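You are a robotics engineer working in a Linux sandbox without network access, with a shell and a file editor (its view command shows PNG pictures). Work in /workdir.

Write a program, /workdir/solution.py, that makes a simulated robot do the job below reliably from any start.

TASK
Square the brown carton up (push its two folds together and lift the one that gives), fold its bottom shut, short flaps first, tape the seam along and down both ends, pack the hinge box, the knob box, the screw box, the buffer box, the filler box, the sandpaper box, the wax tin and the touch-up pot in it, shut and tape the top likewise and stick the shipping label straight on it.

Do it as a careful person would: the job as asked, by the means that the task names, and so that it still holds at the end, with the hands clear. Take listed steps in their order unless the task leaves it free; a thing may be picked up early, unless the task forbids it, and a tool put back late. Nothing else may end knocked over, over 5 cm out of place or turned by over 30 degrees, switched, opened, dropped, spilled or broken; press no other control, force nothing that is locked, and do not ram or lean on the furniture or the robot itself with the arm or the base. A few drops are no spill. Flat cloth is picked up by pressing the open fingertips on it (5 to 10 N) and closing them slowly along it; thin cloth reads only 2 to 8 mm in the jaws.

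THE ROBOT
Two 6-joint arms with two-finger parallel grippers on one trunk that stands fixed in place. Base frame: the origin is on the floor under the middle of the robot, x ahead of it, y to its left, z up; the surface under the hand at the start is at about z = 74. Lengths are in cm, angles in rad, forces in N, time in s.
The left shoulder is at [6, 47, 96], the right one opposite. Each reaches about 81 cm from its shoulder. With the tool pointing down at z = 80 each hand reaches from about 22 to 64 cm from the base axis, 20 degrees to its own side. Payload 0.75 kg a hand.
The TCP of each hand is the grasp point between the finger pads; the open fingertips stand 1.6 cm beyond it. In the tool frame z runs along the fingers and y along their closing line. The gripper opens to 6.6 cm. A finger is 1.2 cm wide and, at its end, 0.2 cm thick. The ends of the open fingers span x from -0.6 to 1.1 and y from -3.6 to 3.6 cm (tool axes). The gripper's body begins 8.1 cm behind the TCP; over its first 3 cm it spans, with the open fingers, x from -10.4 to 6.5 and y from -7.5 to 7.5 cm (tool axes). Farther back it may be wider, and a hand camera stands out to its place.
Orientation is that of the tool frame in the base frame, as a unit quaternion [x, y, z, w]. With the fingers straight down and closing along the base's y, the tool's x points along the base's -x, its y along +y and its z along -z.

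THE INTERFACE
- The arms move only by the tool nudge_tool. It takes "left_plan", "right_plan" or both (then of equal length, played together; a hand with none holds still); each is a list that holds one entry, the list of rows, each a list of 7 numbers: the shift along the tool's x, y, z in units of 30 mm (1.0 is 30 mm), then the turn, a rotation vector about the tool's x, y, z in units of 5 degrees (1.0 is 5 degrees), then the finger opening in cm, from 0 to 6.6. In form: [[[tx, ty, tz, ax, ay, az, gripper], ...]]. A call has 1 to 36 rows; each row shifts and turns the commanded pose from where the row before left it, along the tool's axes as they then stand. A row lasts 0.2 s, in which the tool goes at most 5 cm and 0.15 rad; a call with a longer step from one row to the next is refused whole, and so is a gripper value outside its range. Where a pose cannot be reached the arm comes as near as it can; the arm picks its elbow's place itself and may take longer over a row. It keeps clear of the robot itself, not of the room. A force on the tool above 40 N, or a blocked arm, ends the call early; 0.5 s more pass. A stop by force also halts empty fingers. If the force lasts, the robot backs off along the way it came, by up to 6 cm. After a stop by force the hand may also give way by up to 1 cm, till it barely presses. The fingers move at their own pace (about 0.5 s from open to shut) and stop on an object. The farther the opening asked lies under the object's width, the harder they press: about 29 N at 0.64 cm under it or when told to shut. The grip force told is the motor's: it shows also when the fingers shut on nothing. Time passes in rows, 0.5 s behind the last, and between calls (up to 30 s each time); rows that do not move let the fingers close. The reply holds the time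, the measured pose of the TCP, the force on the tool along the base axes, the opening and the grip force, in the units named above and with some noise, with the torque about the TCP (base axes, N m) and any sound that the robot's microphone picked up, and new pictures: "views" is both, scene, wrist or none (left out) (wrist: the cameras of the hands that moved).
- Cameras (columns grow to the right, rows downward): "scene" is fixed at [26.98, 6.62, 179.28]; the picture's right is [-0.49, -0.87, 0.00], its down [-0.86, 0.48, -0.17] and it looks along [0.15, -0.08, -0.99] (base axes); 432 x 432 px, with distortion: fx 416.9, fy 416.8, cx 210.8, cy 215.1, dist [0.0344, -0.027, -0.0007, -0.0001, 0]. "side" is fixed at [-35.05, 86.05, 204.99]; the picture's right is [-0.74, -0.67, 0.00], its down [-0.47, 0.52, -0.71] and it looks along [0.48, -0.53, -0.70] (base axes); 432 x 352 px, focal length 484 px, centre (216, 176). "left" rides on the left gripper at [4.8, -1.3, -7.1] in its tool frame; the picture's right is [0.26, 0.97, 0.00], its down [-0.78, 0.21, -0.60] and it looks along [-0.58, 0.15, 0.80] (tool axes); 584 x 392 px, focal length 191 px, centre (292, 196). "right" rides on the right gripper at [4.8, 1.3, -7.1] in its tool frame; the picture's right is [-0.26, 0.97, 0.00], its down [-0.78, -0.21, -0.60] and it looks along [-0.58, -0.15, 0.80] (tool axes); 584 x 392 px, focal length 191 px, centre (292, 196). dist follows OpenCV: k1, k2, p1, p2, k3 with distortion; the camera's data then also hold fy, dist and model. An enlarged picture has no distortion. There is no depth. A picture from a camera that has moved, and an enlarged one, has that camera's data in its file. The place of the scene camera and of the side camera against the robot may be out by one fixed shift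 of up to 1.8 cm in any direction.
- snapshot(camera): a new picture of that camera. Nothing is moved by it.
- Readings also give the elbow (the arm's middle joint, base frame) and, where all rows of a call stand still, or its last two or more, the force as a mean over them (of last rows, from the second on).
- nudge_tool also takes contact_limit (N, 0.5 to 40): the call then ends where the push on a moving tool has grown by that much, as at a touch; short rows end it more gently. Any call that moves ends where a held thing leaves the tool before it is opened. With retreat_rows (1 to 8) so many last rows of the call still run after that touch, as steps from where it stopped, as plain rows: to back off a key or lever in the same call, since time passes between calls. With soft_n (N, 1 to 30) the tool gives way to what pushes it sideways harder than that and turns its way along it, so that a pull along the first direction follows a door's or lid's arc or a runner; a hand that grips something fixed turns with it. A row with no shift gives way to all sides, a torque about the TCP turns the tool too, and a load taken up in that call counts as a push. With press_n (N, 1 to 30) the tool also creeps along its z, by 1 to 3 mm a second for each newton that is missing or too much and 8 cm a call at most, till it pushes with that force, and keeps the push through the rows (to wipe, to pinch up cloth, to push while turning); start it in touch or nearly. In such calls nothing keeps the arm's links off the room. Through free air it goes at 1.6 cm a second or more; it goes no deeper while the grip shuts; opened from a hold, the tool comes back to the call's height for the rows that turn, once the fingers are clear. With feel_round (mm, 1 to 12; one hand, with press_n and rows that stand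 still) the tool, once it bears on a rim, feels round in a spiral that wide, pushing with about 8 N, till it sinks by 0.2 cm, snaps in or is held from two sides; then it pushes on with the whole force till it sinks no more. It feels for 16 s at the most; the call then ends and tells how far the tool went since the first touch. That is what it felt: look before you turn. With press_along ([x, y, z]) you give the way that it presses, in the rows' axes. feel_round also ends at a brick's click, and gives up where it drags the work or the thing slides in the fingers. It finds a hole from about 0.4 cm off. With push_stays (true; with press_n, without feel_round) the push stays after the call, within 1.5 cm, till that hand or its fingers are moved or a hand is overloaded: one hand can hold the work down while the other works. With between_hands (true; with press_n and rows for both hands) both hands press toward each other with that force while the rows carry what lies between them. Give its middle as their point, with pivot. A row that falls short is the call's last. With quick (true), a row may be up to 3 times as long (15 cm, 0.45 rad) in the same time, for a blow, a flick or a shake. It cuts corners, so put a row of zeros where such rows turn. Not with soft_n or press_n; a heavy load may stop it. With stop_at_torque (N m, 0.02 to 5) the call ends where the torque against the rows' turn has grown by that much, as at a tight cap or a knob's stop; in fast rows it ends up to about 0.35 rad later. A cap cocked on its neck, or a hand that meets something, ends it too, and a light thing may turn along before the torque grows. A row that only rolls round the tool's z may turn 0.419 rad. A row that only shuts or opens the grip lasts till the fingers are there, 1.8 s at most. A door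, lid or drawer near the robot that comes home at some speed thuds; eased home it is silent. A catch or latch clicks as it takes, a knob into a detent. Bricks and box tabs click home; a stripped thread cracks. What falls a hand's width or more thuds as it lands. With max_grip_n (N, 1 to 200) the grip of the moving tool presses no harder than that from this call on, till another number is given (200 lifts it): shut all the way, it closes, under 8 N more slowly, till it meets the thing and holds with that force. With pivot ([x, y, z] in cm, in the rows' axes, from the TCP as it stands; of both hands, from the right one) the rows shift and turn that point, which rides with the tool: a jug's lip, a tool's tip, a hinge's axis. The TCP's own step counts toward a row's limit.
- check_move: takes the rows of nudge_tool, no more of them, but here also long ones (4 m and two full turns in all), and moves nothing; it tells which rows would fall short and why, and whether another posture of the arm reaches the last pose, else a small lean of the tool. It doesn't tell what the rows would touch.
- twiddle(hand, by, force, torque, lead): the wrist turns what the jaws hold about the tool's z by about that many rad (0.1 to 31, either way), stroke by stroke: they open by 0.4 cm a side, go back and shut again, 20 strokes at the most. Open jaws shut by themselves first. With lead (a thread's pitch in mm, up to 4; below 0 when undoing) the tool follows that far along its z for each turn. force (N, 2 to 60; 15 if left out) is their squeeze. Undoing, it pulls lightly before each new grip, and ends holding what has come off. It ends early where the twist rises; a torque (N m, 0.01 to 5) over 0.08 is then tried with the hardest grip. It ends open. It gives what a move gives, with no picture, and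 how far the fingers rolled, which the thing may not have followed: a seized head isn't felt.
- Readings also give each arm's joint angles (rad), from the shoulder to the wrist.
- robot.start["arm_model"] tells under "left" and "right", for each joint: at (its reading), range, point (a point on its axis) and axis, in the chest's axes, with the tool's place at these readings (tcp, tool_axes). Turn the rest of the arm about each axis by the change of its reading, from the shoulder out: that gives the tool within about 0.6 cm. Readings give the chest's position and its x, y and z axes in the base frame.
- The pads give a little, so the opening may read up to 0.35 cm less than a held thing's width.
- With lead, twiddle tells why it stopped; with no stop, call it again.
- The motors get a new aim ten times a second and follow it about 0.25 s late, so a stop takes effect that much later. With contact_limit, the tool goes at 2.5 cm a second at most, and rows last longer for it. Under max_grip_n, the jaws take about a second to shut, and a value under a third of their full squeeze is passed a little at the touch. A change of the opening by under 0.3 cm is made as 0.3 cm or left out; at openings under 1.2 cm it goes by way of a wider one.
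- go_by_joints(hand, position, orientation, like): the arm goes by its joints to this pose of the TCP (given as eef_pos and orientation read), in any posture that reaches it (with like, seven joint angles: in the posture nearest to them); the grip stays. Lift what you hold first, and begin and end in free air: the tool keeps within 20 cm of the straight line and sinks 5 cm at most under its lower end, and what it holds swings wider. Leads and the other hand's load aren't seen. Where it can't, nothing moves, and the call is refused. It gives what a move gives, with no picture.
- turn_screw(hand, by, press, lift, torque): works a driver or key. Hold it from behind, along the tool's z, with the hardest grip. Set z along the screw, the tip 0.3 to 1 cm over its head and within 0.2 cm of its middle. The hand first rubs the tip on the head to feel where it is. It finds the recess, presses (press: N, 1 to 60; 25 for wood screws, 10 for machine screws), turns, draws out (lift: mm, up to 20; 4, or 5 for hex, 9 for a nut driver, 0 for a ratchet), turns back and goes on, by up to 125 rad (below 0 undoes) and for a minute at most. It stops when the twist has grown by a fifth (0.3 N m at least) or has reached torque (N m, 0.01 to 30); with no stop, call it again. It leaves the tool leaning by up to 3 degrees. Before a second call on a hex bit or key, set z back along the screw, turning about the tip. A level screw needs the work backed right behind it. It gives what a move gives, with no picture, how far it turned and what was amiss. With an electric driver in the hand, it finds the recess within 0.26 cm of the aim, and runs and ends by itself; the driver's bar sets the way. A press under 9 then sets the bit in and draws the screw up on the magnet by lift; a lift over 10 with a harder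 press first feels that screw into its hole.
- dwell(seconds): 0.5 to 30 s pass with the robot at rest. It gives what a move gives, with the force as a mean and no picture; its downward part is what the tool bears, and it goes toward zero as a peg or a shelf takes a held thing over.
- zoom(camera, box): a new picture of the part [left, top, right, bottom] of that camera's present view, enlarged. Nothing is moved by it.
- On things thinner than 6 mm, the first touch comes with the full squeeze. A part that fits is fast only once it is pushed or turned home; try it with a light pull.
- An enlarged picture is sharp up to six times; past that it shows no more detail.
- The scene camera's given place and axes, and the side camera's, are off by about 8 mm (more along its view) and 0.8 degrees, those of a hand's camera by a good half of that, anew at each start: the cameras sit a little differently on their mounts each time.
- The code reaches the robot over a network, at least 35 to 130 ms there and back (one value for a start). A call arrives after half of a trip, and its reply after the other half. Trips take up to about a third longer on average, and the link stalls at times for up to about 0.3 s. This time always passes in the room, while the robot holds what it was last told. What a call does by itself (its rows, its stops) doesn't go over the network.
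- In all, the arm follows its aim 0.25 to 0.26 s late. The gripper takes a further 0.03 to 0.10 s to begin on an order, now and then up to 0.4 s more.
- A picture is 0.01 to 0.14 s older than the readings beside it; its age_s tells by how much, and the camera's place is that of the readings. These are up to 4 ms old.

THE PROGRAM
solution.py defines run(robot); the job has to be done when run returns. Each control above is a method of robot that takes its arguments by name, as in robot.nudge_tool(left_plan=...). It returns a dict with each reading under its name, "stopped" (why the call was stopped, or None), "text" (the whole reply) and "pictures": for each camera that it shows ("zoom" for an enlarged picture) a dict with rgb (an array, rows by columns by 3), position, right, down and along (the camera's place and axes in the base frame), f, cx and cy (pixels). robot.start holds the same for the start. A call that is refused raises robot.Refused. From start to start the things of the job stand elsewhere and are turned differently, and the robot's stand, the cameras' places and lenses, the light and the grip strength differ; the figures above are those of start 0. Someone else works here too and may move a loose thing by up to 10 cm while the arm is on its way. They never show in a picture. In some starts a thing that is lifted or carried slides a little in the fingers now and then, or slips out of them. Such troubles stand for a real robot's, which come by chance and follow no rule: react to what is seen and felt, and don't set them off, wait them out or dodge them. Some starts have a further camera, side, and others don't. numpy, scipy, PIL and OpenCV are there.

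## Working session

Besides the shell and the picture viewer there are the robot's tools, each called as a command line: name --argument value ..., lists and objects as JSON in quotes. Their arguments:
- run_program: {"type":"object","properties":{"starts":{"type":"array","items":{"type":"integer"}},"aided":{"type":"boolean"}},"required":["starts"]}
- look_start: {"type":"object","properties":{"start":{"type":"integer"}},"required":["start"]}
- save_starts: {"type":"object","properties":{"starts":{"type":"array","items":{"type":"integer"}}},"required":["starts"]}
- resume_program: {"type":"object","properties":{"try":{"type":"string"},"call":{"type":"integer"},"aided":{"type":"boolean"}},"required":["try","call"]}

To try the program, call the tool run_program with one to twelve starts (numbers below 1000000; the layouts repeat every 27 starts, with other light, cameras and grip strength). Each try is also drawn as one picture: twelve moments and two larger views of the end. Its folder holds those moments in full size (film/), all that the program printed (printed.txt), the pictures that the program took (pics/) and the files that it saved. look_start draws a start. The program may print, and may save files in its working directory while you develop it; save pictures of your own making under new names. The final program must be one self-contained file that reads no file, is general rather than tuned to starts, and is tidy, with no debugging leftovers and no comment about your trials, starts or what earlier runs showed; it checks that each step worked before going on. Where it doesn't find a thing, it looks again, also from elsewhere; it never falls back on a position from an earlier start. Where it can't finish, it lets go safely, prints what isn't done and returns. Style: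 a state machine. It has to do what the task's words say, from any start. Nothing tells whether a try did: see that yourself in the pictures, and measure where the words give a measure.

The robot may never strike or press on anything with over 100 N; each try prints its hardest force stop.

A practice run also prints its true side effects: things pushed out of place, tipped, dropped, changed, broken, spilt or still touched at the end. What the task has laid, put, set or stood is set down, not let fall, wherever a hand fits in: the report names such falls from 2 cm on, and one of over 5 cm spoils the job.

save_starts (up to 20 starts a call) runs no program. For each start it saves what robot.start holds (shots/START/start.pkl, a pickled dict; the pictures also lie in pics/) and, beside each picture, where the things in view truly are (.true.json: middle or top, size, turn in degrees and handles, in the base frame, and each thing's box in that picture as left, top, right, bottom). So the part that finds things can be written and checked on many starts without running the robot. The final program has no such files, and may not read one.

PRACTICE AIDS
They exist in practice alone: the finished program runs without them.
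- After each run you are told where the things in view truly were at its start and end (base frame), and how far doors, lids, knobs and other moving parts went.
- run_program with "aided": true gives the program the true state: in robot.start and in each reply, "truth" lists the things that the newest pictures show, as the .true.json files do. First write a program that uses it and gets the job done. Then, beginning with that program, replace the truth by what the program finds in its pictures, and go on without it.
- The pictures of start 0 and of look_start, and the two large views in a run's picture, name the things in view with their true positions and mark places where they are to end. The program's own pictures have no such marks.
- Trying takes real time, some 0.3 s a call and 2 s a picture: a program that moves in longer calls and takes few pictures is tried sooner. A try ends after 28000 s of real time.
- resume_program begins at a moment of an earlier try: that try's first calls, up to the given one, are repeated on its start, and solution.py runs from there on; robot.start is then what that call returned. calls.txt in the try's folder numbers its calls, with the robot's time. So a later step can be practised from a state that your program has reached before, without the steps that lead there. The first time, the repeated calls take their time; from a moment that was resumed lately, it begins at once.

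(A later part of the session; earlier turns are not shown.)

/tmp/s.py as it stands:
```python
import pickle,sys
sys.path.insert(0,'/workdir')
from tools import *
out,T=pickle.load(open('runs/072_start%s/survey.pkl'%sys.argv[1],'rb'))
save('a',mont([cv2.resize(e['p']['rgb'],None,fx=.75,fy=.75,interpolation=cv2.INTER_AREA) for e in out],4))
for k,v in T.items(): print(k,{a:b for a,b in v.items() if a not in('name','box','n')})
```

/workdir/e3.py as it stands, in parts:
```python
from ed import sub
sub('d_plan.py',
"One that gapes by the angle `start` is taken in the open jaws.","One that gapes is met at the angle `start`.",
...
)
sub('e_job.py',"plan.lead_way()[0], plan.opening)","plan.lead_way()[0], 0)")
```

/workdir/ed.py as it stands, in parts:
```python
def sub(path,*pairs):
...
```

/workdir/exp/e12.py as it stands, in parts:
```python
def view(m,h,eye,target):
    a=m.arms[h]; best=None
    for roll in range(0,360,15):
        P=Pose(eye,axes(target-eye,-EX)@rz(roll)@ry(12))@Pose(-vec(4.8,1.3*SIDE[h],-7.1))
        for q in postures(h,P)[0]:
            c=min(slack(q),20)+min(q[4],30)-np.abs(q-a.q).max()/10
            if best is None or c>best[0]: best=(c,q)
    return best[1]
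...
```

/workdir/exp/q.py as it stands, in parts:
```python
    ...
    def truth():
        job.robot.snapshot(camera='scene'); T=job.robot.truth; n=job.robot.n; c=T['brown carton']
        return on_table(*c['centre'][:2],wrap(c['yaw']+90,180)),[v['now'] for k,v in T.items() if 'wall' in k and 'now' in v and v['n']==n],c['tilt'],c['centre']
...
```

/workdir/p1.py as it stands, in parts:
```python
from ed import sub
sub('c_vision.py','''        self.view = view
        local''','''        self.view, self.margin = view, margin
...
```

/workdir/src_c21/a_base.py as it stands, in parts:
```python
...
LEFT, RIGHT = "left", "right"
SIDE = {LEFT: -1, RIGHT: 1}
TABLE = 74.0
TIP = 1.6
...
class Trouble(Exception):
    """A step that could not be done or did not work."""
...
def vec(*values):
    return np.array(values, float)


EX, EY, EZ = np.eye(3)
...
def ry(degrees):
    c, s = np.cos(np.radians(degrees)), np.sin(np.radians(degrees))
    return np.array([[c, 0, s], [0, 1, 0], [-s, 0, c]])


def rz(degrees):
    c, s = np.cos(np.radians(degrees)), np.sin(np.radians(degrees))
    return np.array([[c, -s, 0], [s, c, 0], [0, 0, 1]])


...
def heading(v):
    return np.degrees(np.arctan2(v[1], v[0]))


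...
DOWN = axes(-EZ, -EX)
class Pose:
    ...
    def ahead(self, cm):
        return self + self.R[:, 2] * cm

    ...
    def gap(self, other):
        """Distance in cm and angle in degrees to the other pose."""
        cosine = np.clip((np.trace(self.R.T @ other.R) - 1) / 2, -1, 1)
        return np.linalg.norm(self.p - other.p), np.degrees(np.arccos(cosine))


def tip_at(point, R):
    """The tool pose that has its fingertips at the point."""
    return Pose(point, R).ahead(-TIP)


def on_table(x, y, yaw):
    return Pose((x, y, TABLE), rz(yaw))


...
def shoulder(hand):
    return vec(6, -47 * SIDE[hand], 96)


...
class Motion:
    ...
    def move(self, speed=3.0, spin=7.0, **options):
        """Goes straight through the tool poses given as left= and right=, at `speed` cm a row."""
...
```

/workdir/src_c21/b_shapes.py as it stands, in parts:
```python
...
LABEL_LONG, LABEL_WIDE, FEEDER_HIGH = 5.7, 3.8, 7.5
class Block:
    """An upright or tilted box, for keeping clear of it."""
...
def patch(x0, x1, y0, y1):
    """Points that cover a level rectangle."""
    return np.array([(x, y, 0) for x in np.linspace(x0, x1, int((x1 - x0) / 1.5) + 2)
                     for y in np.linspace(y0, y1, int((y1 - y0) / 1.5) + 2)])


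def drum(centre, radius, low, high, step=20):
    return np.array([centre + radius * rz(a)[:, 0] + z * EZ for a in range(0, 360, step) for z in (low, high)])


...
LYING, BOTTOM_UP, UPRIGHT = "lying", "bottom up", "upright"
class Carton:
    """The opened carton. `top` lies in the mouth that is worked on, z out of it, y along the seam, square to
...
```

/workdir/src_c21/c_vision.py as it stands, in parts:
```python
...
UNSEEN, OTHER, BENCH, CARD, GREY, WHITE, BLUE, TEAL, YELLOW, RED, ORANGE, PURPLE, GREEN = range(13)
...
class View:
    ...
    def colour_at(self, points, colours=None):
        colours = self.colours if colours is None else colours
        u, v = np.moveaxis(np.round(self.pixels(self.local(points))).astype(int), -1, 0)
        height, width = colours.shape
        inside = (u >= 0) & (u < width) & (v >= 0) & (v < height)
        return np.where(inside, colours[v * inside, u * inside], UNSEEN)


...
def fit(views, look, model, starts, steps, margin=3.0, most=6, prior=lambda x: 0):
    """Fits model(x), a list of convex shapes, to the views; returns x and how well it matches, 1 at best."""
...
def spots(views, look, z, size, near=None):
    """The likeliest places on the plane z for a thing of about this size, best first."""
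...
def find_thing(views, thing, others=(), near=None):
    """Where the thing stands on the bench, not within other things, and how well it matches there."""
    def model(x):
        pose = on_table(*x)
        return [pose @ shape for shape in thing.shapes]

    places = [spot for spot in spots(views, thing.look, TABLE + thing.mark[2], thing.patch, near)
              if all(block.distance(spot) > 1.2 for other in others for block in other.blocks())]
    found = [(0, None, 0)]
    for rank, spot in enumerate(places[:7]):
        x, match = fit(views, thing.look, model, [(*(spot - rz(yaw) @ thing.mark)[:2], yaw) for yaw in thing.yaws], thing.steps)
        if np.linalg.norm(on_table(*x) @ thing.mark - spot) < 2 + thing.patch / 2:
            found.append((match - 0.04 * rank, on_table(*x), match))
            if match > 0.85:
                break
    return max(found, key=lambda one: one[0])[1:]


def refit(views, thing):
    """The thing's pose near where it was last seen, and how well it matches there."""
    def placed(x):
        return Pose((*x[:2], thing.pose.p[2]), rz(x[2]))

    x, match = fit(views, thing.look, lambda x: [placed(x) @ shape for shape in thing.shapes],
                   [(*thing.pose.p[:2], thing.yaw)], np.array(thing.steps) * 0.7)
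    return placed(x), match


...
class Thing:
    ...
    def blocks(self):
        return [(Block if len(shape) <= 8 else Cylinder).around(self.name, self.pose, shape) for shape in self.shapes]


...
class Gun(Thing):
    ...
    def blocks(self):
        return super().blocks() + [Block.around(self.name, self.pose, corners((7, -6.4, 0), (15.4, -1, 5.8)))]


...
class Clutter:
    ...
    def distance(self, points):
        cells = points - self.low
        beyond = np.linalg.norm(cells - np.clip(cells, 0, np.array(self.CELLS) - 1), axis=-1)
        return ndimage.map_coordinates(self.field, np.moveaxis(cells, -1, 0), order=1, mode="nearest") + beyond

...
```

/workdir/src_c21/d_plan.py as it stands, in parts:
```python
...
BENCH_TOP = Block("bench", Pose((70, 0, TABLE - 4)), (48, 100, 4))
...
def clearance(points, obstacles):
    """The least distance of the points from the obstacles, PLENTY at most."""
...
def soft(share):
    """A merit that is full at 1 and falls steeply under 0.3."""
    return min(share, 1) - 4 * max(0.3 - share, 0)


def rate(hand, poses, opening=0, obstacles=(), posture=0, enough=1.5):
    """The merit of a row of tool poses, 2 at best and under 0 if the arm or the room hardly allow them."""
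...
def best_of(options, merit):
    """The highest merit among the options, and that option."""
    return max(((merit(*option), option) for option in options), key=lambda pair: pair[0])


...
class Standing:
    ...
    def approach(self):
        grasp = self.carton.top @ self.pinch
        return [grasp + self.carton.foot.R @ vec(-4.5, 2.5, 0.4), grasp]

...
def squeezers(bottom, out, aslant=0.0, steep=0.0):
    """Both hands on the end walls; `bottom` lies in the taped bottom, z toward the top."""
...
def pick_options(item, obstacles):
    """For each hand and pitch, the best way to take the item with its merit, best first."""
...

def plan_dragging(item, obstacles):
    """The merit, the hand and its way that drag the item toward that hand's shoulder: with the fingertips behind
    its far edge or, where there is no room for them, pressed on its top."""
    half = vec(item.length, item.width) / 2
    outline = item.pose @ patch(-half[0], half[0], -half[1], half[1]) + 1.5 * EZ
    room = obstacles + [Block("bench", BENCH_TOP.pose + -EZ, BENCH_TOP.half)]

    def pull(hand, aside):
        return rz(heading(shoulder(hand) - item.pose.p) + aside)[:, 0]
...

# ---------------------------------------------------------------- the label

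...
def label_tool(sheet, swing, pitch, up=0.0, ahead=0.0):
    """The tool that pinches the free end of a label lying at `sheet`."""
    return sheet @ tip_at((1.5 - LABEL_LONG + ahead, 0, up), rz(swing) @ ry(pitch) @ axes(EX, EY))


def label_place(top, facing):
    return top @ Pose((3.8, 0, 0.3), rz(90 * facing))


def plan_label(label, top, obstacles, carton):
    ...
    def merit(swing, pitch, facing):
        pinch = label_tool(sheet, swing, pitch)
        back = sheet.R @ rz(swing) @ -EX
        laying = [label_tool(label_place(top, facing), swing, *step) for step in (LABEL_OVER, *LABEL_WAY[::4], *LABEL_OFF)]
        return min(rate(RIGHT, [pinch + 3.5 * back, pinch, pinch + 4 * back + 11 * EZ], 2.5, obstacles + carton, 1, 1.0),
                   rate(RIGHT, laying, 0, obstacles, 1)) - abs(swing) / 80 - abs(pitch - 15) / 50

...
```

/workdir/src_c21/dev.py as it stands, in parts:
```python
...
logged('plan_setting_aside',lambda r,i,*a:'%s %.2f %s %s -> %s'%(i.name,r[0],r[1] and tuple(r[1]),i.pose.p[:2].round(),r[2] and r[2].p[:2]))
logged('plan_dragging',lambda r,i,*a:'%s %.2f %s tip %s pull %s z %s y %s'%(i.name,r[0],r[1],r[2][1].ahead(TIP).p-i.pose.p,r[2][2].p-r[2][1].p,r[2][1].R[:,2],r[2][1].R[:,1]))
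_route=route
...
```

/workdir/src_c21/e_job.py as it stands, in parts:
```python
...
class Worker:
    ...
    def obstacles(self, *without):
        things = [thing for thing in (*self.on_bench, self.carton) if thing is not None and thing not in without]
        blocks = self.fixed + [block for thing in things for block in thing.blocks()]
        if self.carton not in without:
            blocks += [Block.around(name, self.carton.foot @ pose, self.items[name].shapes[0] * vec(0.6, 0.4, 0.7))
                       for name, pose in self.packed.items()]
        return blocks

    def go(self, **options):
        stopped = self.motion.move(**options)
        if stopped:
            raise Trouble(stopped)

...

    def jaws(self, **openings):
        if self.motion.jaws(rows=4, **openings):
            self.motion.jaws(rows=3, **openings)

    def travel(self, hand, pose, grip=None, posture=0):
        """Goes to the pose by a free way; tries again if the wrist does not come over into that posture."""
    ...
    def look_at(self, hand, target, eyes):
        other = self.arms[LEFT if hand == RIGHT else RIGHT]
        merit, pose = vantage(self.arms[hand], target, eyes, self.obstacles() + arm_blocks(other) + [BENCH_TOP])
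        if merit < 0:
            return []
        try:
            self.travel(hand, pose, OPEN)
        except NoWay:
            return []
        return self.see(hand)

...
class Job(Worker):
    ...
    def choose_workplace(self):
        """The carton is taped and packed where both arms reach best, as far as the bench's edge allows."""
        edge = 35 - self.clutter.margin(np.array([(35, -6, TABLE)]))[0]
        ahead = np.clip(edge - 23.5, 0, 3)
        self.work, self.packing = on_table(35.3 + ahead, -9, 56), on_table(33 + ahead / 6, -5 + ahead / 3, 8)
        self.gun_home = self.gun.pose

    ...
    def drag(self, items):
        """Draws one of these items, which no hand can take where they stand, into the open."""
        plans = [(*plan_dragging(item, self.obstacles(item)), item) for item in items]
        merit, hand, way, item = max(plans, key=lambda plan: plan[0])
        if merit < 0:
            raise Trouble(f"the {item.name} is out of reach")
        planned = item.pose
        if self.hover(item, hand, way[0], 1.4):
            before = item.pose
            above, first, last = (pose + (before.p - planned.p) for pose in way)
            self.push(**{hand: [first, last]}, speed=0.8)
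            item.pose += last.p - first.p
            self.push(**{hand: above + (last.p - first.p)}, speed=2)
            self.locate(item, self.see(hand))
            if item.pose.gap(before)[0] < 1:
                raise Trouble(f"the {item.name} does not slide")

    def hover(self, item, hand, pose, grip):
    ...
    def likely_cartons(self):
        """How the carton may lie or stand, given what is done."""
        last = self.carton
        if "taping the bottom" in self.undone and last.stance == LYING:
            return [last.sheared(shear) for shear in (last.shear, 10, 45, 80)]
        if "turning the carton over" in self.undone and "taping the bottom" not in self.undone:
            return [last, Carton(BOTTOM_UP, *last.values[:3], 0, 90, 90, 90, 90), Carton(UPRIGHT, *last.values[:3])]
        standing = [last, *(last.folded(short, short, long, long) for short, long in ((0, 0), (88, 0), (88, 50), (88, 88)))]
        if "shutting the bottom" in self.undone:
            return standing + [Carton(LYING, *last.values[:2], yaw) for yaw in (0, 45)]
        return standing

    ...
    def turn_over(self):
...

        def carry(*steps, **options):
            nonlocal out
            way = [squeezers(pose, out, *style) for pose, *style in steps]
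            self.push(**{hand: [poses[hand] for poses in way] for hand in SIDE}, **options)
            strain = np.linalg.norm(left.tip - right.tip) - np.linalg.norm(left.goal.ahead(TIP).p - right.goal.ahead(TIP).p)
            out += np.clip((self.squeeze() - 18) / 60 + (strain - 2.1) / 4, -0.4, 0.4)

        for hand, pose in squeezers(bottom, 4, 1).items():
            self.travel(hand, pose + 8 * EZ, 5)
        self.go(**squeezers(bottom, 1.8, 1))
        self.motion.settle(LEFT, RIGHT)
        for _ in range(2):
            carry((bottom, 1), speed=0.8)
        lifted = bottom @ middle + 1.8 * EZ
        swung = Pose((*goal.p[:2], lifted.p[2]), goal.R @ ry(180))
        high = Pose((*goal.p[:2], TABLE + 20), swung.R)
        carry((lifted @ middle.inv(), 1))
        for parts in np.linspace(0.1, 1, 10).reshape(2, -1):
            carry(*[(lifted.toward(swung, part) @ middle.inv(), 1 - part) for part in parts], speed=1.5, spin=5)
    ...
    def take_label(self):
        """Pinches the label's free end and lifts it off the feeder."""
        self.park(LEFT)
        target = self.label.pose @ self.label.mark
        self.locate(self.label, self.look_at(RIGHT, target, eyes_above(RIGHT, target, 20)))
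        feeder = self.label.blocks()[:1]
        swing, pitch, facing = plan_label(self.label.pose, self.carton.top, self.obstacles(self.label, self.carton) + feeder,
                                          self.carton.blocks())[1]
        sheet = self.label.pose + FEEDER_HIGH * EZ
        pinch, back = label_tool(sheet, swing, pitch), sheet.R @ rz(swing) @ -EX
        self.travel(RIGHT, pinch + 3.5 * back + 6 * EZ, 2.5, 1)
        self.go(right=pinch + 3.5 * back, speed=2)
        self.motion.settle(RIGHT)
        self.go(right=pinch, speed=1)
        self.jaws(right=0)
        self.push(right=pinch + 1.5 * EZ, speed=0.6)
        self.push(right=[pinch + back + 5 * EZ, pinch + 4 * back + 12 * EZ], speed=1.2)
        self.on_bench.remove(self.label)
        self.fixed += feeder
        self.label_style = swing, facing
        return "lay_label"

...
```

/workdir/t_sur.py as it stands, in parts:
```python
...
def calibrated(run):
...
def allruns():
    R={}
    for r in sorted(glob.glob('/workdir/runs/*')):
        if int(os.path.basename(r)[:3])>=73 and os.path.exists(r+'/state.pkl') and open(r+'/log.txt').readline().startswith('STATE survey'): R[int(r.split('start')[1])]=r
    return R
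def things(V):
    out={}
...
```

View /workdir/v/a.png

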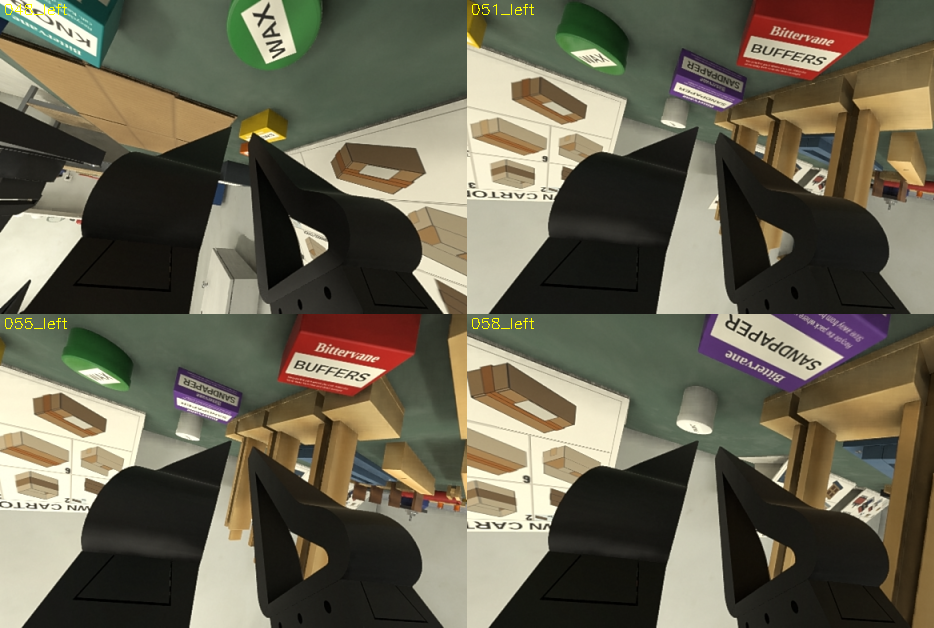

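```bash
cd /workdir && cat > /tmp/e6.py <<'E'
import sys; sys.path.insert(0,'/workdir')
from ed import sub
sub('d_plan.py',
('def plan_dragging(item, obstacles):','# ---------------------------------------------------------------- the label'),
'''def plan_dragging(item, obstacles, balked):
    """The merit, the hand, its style and its way that drag the item toward that hand's shoulder: with the fingers
    slanting over its far edge or, if they are steep enough, pressed on its top. `balked` counts the styles tried."""
    half = vec(item.length, item.width) / 2
    outline = item.pose @ patch(-half[0], half[0], -half[1], half[1]) + 1.5 * EZ
    bench = Block("bench", BENCH_TOP.pose + -EZ, BENCH_TOP.half)

    def pull(hand, aside):
        return rz(heading(shoulder(hand) - item.pose.p) + aside)[:, 0]

    def way(hand, aside, swing, beyond, pitch):
        along = pull(hand, aside)
        edge = 1 / np.max(np.abs(along @ item.pose.R)[:2] / half)
        tip = item.pose.p - along * (edge + beyond) + max(item.height - 2, 0.9) * EZ
        first = tip_at(tip, rz(heading(-pull(hand, swing))) @ ry(-pitch) @ DOWN)
        return [first + 7 * EZ, first, first + 8 * along]

    def gain(hand, aside):
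        shift, moved = 7 * pull(hand, aside), copy(item)
        least = min(clearance(outline + shift * part, obstacles) + 1.5 - 1.5 * part for part in (0.4, 0.7, 1.1))
        if least < 0.2:
            return -10
        moved.pose += shift
        return 3 + 2 * soft(least / 3) - abs(aside) / 60 + 2 * any(taking > 0.8 for taking, _ in pick_options(moved, obstacles))

    def merit(hand, aside, swing, beyond, pitch):
        poses = way(hand, aside, swing, beyond, pitch)
        reach = min(rate(hand, poses, 1.4, [bench], enough=1.0), rate(hand, [pose + EZ for pose in poses], 1.4, obstacles, enough=1.0))
        liking = gains[hand, aside] + beyond / 1.5 - pitch / 100 - abs(swing - aside) / 100 + 2
        return reach if reach < 0 else (reach + liking) / (1 + balked[item.name, beyond, pitch])

    hands = [hand for hand in SIDE if np.linalg.norm(shoulder(hand) - item.pose.p) < 78] or SIDE
    gains = {option: gain(*option) for option in product(hands, range(-80, 81, 20))}
    styles = [*product((1.1, 0.5), (10, 25, 40, 47, 53)), *product([-1], (10, 25, 40))]
    options = [(*one, swing, *style) for one in gains if gains[one] > 0 or one[1] == 0
               for swing in range(-60, 61, 20) if abs(swing - one[1]) <= 60 for style in styles]
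    value, option = best_of(options, merit)
    return value, option[0], option[3:], way(*option)


''',
'''def label_place(top, facing):''','''def label_way(sheet, swing, pitch):
    """Clear of the label's edge, pinching it, and lifting it off."""
    pinch, back = label_tool(sheet, swing, pitch), sheet.R @ rz(swing) @ -EX
    return [pinch + (3.5 + abs(swing) / 28) * back, pinch, pinch + back + 5 * EZ, pinch + 4 * back + 12 * EZ]


def label_place(top, facing):''',
'''        pinch = label_tool(sheet, swing, pitch)
        back = sheet.R @ rz(swing) @ -EX
        laying''','''        laying''',
'''rate(RIGHT, [pinch + 3.5 * back, pinch, pinch + 4 * back + 11 * EZ], 2.5''','''rate(RIGHT, label_way(sheet, swing, pitch), 2.5''')
sub('e_job.py',
'''        sheet = self.label.pose + FEEDER_HIGH * EZ
        pinch, back = label_tool(sheet, swing, pitch), sheet.R @ rz(swing) @ -EX
        self.travel(RIGHT, pinch + 3.5 * back + 6 * EZ, 2.5, 1)
        self.go(right=pinch + 3.5 * back, speed=2)
''','''        near, pinch, *away = label_way(self.label.pose + FEEDER_HIGH * EZ, swing, pitch)
        self.travel(RIGHT, near + 6 * EZ, 2.5, 1)
        self.go(right=near, speed=2)
''',
'''[pinch + back + 5 * EZ, pinch + 4 * back + 12 * EZ], speed''','''away, speed''',
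'''plan_dragging(item, self.obstacles(item)), item)''','''plan_dragging(item, self.obstacles(item), self.balked), item)''',
'''        merit, hand, way, item = max''','''        merit, hand, style, way, item = max''',
'''        if merit < 0:
            raise Trouble(f"the {item.name} is out of reach")''','''        if merit < 0:
            self.lost.append(item)
            raise Trouble(f"the {item.name} is out of reach")''',
'''            if item.pose.gap(before)[0] < 1:
''','''            if item.pose.gap(before)[0] < 1:
                self.balked[(item.name, *style)] += 1
''',
'''            return [last, Carton(BOTTOM_UP, *last.values[:3], 0, 90, 90, 90, 90), Carton(UPRIGHT, *last.values[:3])]
''','''            return [last]
''',
'''        for hand, pose in squeezers(bottom, 4, 1).items():
            self.travel(hand, pose + 8 * EZ, 5)
        self.go(**squeezers(bottom, 1.8, 1))
''','''        for hand, pose in squeezers(bottom, 2.2, 1).items():
            self.travel(hand, pose + 8 * EZ, 5)
        self.approach(**squeezers(bottom, 1.4, 1))
''',
'''    def jaws(self, **openings):''','''    def approach(self, **goals):
        """Goes straight to these poses, or as near as the robot's own body allows."""
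        for _ in range(3):
            stopped = self.motion.move(**goals)
            if not stopped:
                return
            if "robot's body" not in stopped:
                raise Trouble(stopped)

    def jaws(self, **openings):''',
'''on_table(35.3 + ahead, -9, 56)''','''on_table(max(35.8, 35.3 + ahead), -9, 56)''')
sub('c_vision.py',
('    places = [spot for spot in spots(views, thing.look','def refit('),
'''    def vacant(point):
        return all(block.distance(point) > 1.2 for other in others for block in other.blocks())

    found = [(0, None, 0)]
    for rank, spot in enumerate(list(filter(vacant, spots(views, thing.look, TABLE + thing.mark[2], thing.patch, near)))[:7]):
        x, match = fit(views, thing.look, model, [(*(spot - rz(yaw) @ thing.mark)[:2], yaw) for yaw in thing.yaws], thing.steps)
        pose = on_table(*x)
        if isinstance(thing, Item):
            match -= max(0.5 - bare_around(views, pose, thing.length / 2 + 1.5), 0) * 2
        if np.linalg.norm(pose @ thing.mark - spot) < 2 + thing.patch / 2 or match > 0.8 and vacant(pose @ thing.mark):
            found.append((match - 0.04 * rank, pose, match))
            if match > 0.85:
                break
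    return max(found, key=lambda one: one[0])[1:]


def bare_around(views, pose, radius):
    """The share of a ring round this place that the views show as bare bench, as far as they show it."""
    colours = np.array([view.colour_at(pose @ drum(0, radius, 0, 0, 15)) for view in views])
    return ((colours == BENCH).any(axis=0).sum() + 2) / ((colours != UNSEEN).any(axis=0).sum() + 2)


''')
sub('dev.py',"r[1],r[2][1].ahead(TIP).p-i.pose.p,r[2][2].p-r[2][1].p,r[2][1].R[:,2],r[2][1].R[:,1]))","r[1:3],r[3][1].ahead(TIP).p-i.pose.p,r[3][2].p-r[3][1].p,r[3][1].R[:,2],r[3][1].R[:,1]))")
E
python3 /tmp/e6.py; cat ed.py | head -20; grep -n -A3 "def likely_cartons" src/e_job.py | head -3; sed -n '/def likely_cartons/,/def assess/p' src/e_job.py
```

```text
def sub(path,*pairs):
    s=open('/workdir/src/'+path).read()
    for a,b in zip(pairs[::2],pairs[1::2]):
        if isinstance(a,tuple):
            assert s.count(a[0])==1,(a[0],s.count(a[0])); i=s.index(a[0]); j=s.index(a[1],i+1) if a[1] else len(s); s=s[:i]+b+s[j:]
        else:
            assert s.count(a)==1,(a,s.count(a)); s=s.replace(a,b)
    open('/workdir/src/'+path,'w').write(s)
549:    def likely_cartons(self):
550-        """How the carton may lie or stand, given what is done."""
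551-        last = self.carton
    def likely_cartons(self):
        """How the carton may lie or stand, given what is done."""
        last = self.carton
        if "taping the bottom" in self.undone and last.stance == LYING:
            return [last.sheared(shear) for shear in (last.shear, 10, 45, 80)]
        if "turning the carton over" in self.undone and "taping the bottom" not in self.undone:
            return [last]
        standing = [last, *(last.folded(short, short, long, long) for short, long in ((0, 0), (88, 0), (88, 50), (88, 88)))]
        if "shutting the bottom" in self.undone:
            return standing + [Carton(LYING, *last.values[:2], yaw) for yaw in (0, 45)]
        return standing

    def assess(self):
```

```bash
cd /workdir && sed -n '40,50p' t_sur.py; nproc; cat > t_a.py <<'E'
from t_sur import *
from multiprocessing import Pool
def one(kr):
    k,run=kr
    try: V=calibrated(run)
    except Exception as e: return '%d skip %r'%(k,e)
    W=things(V); T=truth(k%27); o=''; low=1
    for n,t in W.items():
        if not isinstance(t,Item): continue
        c=T[n]['centre'] if n in T else None
        if t.pose is None: o+=' %s none'%n; continue
        b=bare_around(V,t.pose,t.length/2+1.5); low=min(low,b)
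        e=np.linalg.norm(t.pose.p[:2]-c[:2])
        if e>3 or t.match<.6 or b<.6: o+=' %s e%.1f m%.2f b%.2f'%(n,e,t.match,b)
    return '%d%s'%(k,o) if o else ''
if __name__=='__main__':
    R=[kr for kr in sorted(allruns().items()) if kr[0]>=100]
    with Pool(8) as p: out=p.map(one,R)
    print(len(R)); print('\n'.join(o for o in out if o))
E
time OMP_NUM_THREADS=1 python3 t_a.py 2>&1 | tail -20
```

```text
        V=calibrated(run); W=things(V); T=truth(k%27); o=''
        for n,t in W.items():
            c=T.get({'flat carton':'brown carton','tape gun':'red tape gun'}.get(n,n)); bad=t.pose is not None and c and np.linalg.norm(t.pose.p[:2]-c['centre'][:2])>2.5
            o+=' %s %.2f%s'%(n[:3],t.match,'!' if bad else '')
        print(k,o,V[0].arm.gain,V[1].arm.gain,flush=True)
2
44
114 touch-up pot e0.8 m0.57 b1.00
real	1m54.996s
user	3m33.745s
sys	0m10.248s
```

```bash
cd /workdir && sed -n '/^STATE tape 437/,/^TROUBLE/p' runs/095_start165/log.txt | grep -v TAPE | cut -c1-125 | sed -n '2,12p;17,22p'; grep -E "CARTON (fold_long|assess)" runs/095_start165/log.txt | tail -3 | cut -c1-200; grep -E "TAPE" runs/095_start165/log.txt | sed -n '/S 1 -0.9 0.40 - 0/,$p' | sed -n 2,8p | cut -c1-130
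```

```text
439 900 tape:2237 r [46.5 -12.7 111.3] e[0.2 -0.2 -0.5] F[-5 -4 -7] g2.2 G22 T[0.02 0.09 0.02]
  GUN m0.86 [-0.34 0.15 2. -1.5 ]
441 904 tape:2240 l [32.6 -5.8 93.7] e[0.1 0.1 -0.5] F[-3 8 -1] g6.6
442 908 tape:2241 l [32.7 -6.4 84.8] e[0.2 -0.4 2.3] F[-4 5 20] g6.6
443 911 tape:2242 r [58.5 -21.2 99.4] e[0.1 -0.3 -0.7] F[0 1 -1] g2.2 G22 T[-0.02 0.05 0.11]
444 912 lay:1821 r [56.9 -20.8 96.2] e[0.1 -0.4 -0.8] F[11 3 -4] g2.2 G22 T[-0.04 0.07 0.1 ]
445 914 lay:1826 r [54.8 -18.9 96.7] e[0.6 -0.9 -0.6] F[12 0 -4] g2.3 G22 T[-0.29 -0.39 0.1 ]
447 916 seek:1805 r [54.2 -18.7 96.9] e[0.6 -1.1 -0.5] F[13 -1 -4] g2.3 G23 T[-0.43 -0.45 0.13]
449 918 seek:1805 r [55.1 -17.8 96.8] e[0.8 -1. -0.7] F[13 2 -4] g2.3 G22 T[-0.45 -0.45 0.14]
451 920 seek:1805 r [53.9 -19.3 97.3] e[0.6 -1. -0.5] F[13 1 -4] g2.3 G22 T[-0.31 -0.38 0.08]
453 922 lay:1826 r [55.2 -19. 98.1] e[0.7 -1. -0.7] F[12 1 -4] g2.2 G22 T[-0.36 -0.37 0.1 ]
463 933 seek:1805 r [54. -19.3 99.7] e[0.6 -0.9 -0.7] F[12 1 -4] g2.3 G22 T[-0.45 -0.38 0.1 ]
465 935 climb:1840 r [53.5 -17.2 104.5] e[0.3 -0.3 -0.7] F[11 4 -2] g2.2 G22 T[-0.19 0. 0.08]
466 936 lay:1821 r [53.5 -17.2 104.5] e[0.3 -0.3 -0.7] F[10 3 -2] g2.2 G22 T[-0.16 -0.02 0.09]
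467 938 lay:1826 r [53.7 -17.3 104.3] e[0.7 -0.4 1.3] F[7 -2 13] g2.2 G22 T[-0.14 0.16 0.15]
469 939 lay:1826 r [52.4 -17.3 104.7] e[0.9 -0.7 1.5] F[9 -2 14] g2.2 G22 T[-0.13 -0.12 0.08]
471 941 lay:1826 r [51. -16.8 105. ] e[0.9 -0.8 1.6] F[6 -4 12] g2.3 G22 T[-0.29 -0.23 0.09]
  CARTON assess upright 4 m0.74 [32.9 -0.8 3.9] err [-0.3 0. -0. ] yaw -1 tilt 90 wall [87.7]/90 flaps [0.2, 0.3, 0.5, 0.5] / [-2. 4. 0. -1.] 0.5s
  CARTON fold_long upright 4 m0.92 [35.9 -8.4 55.6] err [-0.2 -0. -0. ] yaw -0 tilt 90 wall [89.2]/90 flaps [88.1, 88.1, 53.1, 53.1] / [88. 88. 54. 54.] 0.1s
  CARTON assess upright 4 m0.91 [35.9 -8.6 54.9] err [-0.2 -0.3 -0. ] yaw -1 tilt 90 wall [89.3]/90 flaps [87.8, 88.0, 49.1, 53.4] / [88. 87. 52. 55.] 0.4s
  TAPE N 0 0.0 0.00 - 0 . -0.9,-13.6,-3.5,s0 trim [0.53 -0.09 0.76] seat [-0.45 -0.1 0. 0.5 ] m0.88 est [-1.15 -12.76 -2.82]
  TAPE N 0 0.0 0.40 - 0 . -0.6,-13.5,-4.3,s0 trim [0.64 -0.09 0.89] seat [-0.38 -0.12 0. 2.5 ] m0.89 est [-0.8 -12.82 -3.72]
  TAPE N 0 0.9 0.40 - 0 . 0.5,-13.5,-4.3,s1 trim [0.69 -0.09 0.96] seat [-0.04 -0.02 0.75 3.5 ] m0.90 est [0.52 -13.14 -4.14]
  TAPE N 0 -0.9 0.40 - 0 . -1.5,-13.6,-4.1,s1 trim [0.71 -0.09 0.98] seat [0.11 -0.02 0.75 3.5 ] m0.91 est [-1.4 -13.06 -3.9 ]
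  TAPE N 1 0.0 0.00 - 0 . -0.6,-13.5,-2.8,s1 trim [0.68 -0.09 1.04] seat [0.11 0.03 1. 1.5 ] m0.89 est [-0.37 -13.3 -2.54]
  TAPE N 2 0.0 0.00 - 0 . -0.8,-13.6,-1.6,s0 trim [0.66 -0.09 0.95] seat [0.3 -0.02 0.5 1.5 ] m0.91 est [-0.7 -13.1 -1.31]
  TAPE N 3 0.0 0.00 RIP 1 . -1.0,-13.5,-0.5,s0 trim [0.76 -0.09 0.9 ] seat [0.22 0.03 0.25 1.25] m0.90 est [-0.92 -13.02 -0.17]
```

```bash
cd /workdir && ls && wc -l src/*.py && cat x.py && cat mk.sh && cat dr.sh
```

```text
__pycache__
ba.py
cal.py
dr.sh
dry.py
e1.py
e2.py
e3.py
ed.py
exp
extra.pkl
far_tab.py
geo.py
h1.py
lag.py
lag2.py
lag3.py
lay.py
lg.py
lg.sh
mk.sh
p1.py
pics
rect.py
res.py
runs
shots
sm.sh
solution.py
src
src_c13
src_c16
src_c17
src_c18
src_c19
src_c21
src_c9
st.sh
start0
t2.py
t3.py
t4.py
t5.py
t_a.py
t_buf.py
t_cal.py
t_far.py
t_gun.py
t_hold.py
t_hold2.py
t_hold3.py
t_hold4.py
t_hold5.py
t_hold6.py
t_hold7.py
t_pin.py
t_reach.py
t_rect.py
t_slot.py
t_sur.py
t_vis.py
t_wax.py
t_wax2.py
tl.sh
tools.py
tp.sh
tq.py
tv.py
v
x.py
x0.py
x1.py
   395 src/a_base.py
   155 src/b_shapes.py
   447 src/c_vision.py
   592 src/d_plan.py
   228 src/dev.py
   972 src/e_job.py
    38 src/kin.py
    31 src/x0.py
  2858 total
TRUE_ROLLER=True
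STOP_AT=None
CUT=1350
PATIENCE=6
#!/bin/bash
cat src/[a-e]_*.py src/dev.py "$@" > solution.py; python3 -m py_compile solution.py
#!/bin/bash
# dr.sh starts : dry runs, warnings grouped
cat /workdir/src/[a-e]_*.py /workdir/src/dev.py /workdir/x0.py > /tmp/dry_solution.py; python3 dry.py $1; cd /tmp/dry; L=$( [ $1 = all ] && seq 0 26 || echo $1 | tr , ' ')
for k in $L; do grep -E '^FAIL|^TROUBLE' $k/log.txt | cut -c1-140 | sed "s/^/$k /"; grep WARN $k/log.txt | sed -E 's/ at [0-9]+\/[0-9]+//g; s/ q=\[[^]]*\]//g; s/ -?[0-9.]+(;|$)/\1/g; s/ +WARN //' | sort -u | sed "s/$/@$k/"; done | awk -F@ 'NF==1{print;next}{a[$1]=a[$1]" "$2}END{for(k in a)print k":"a[k]}' | sort | cut -c1-170
```

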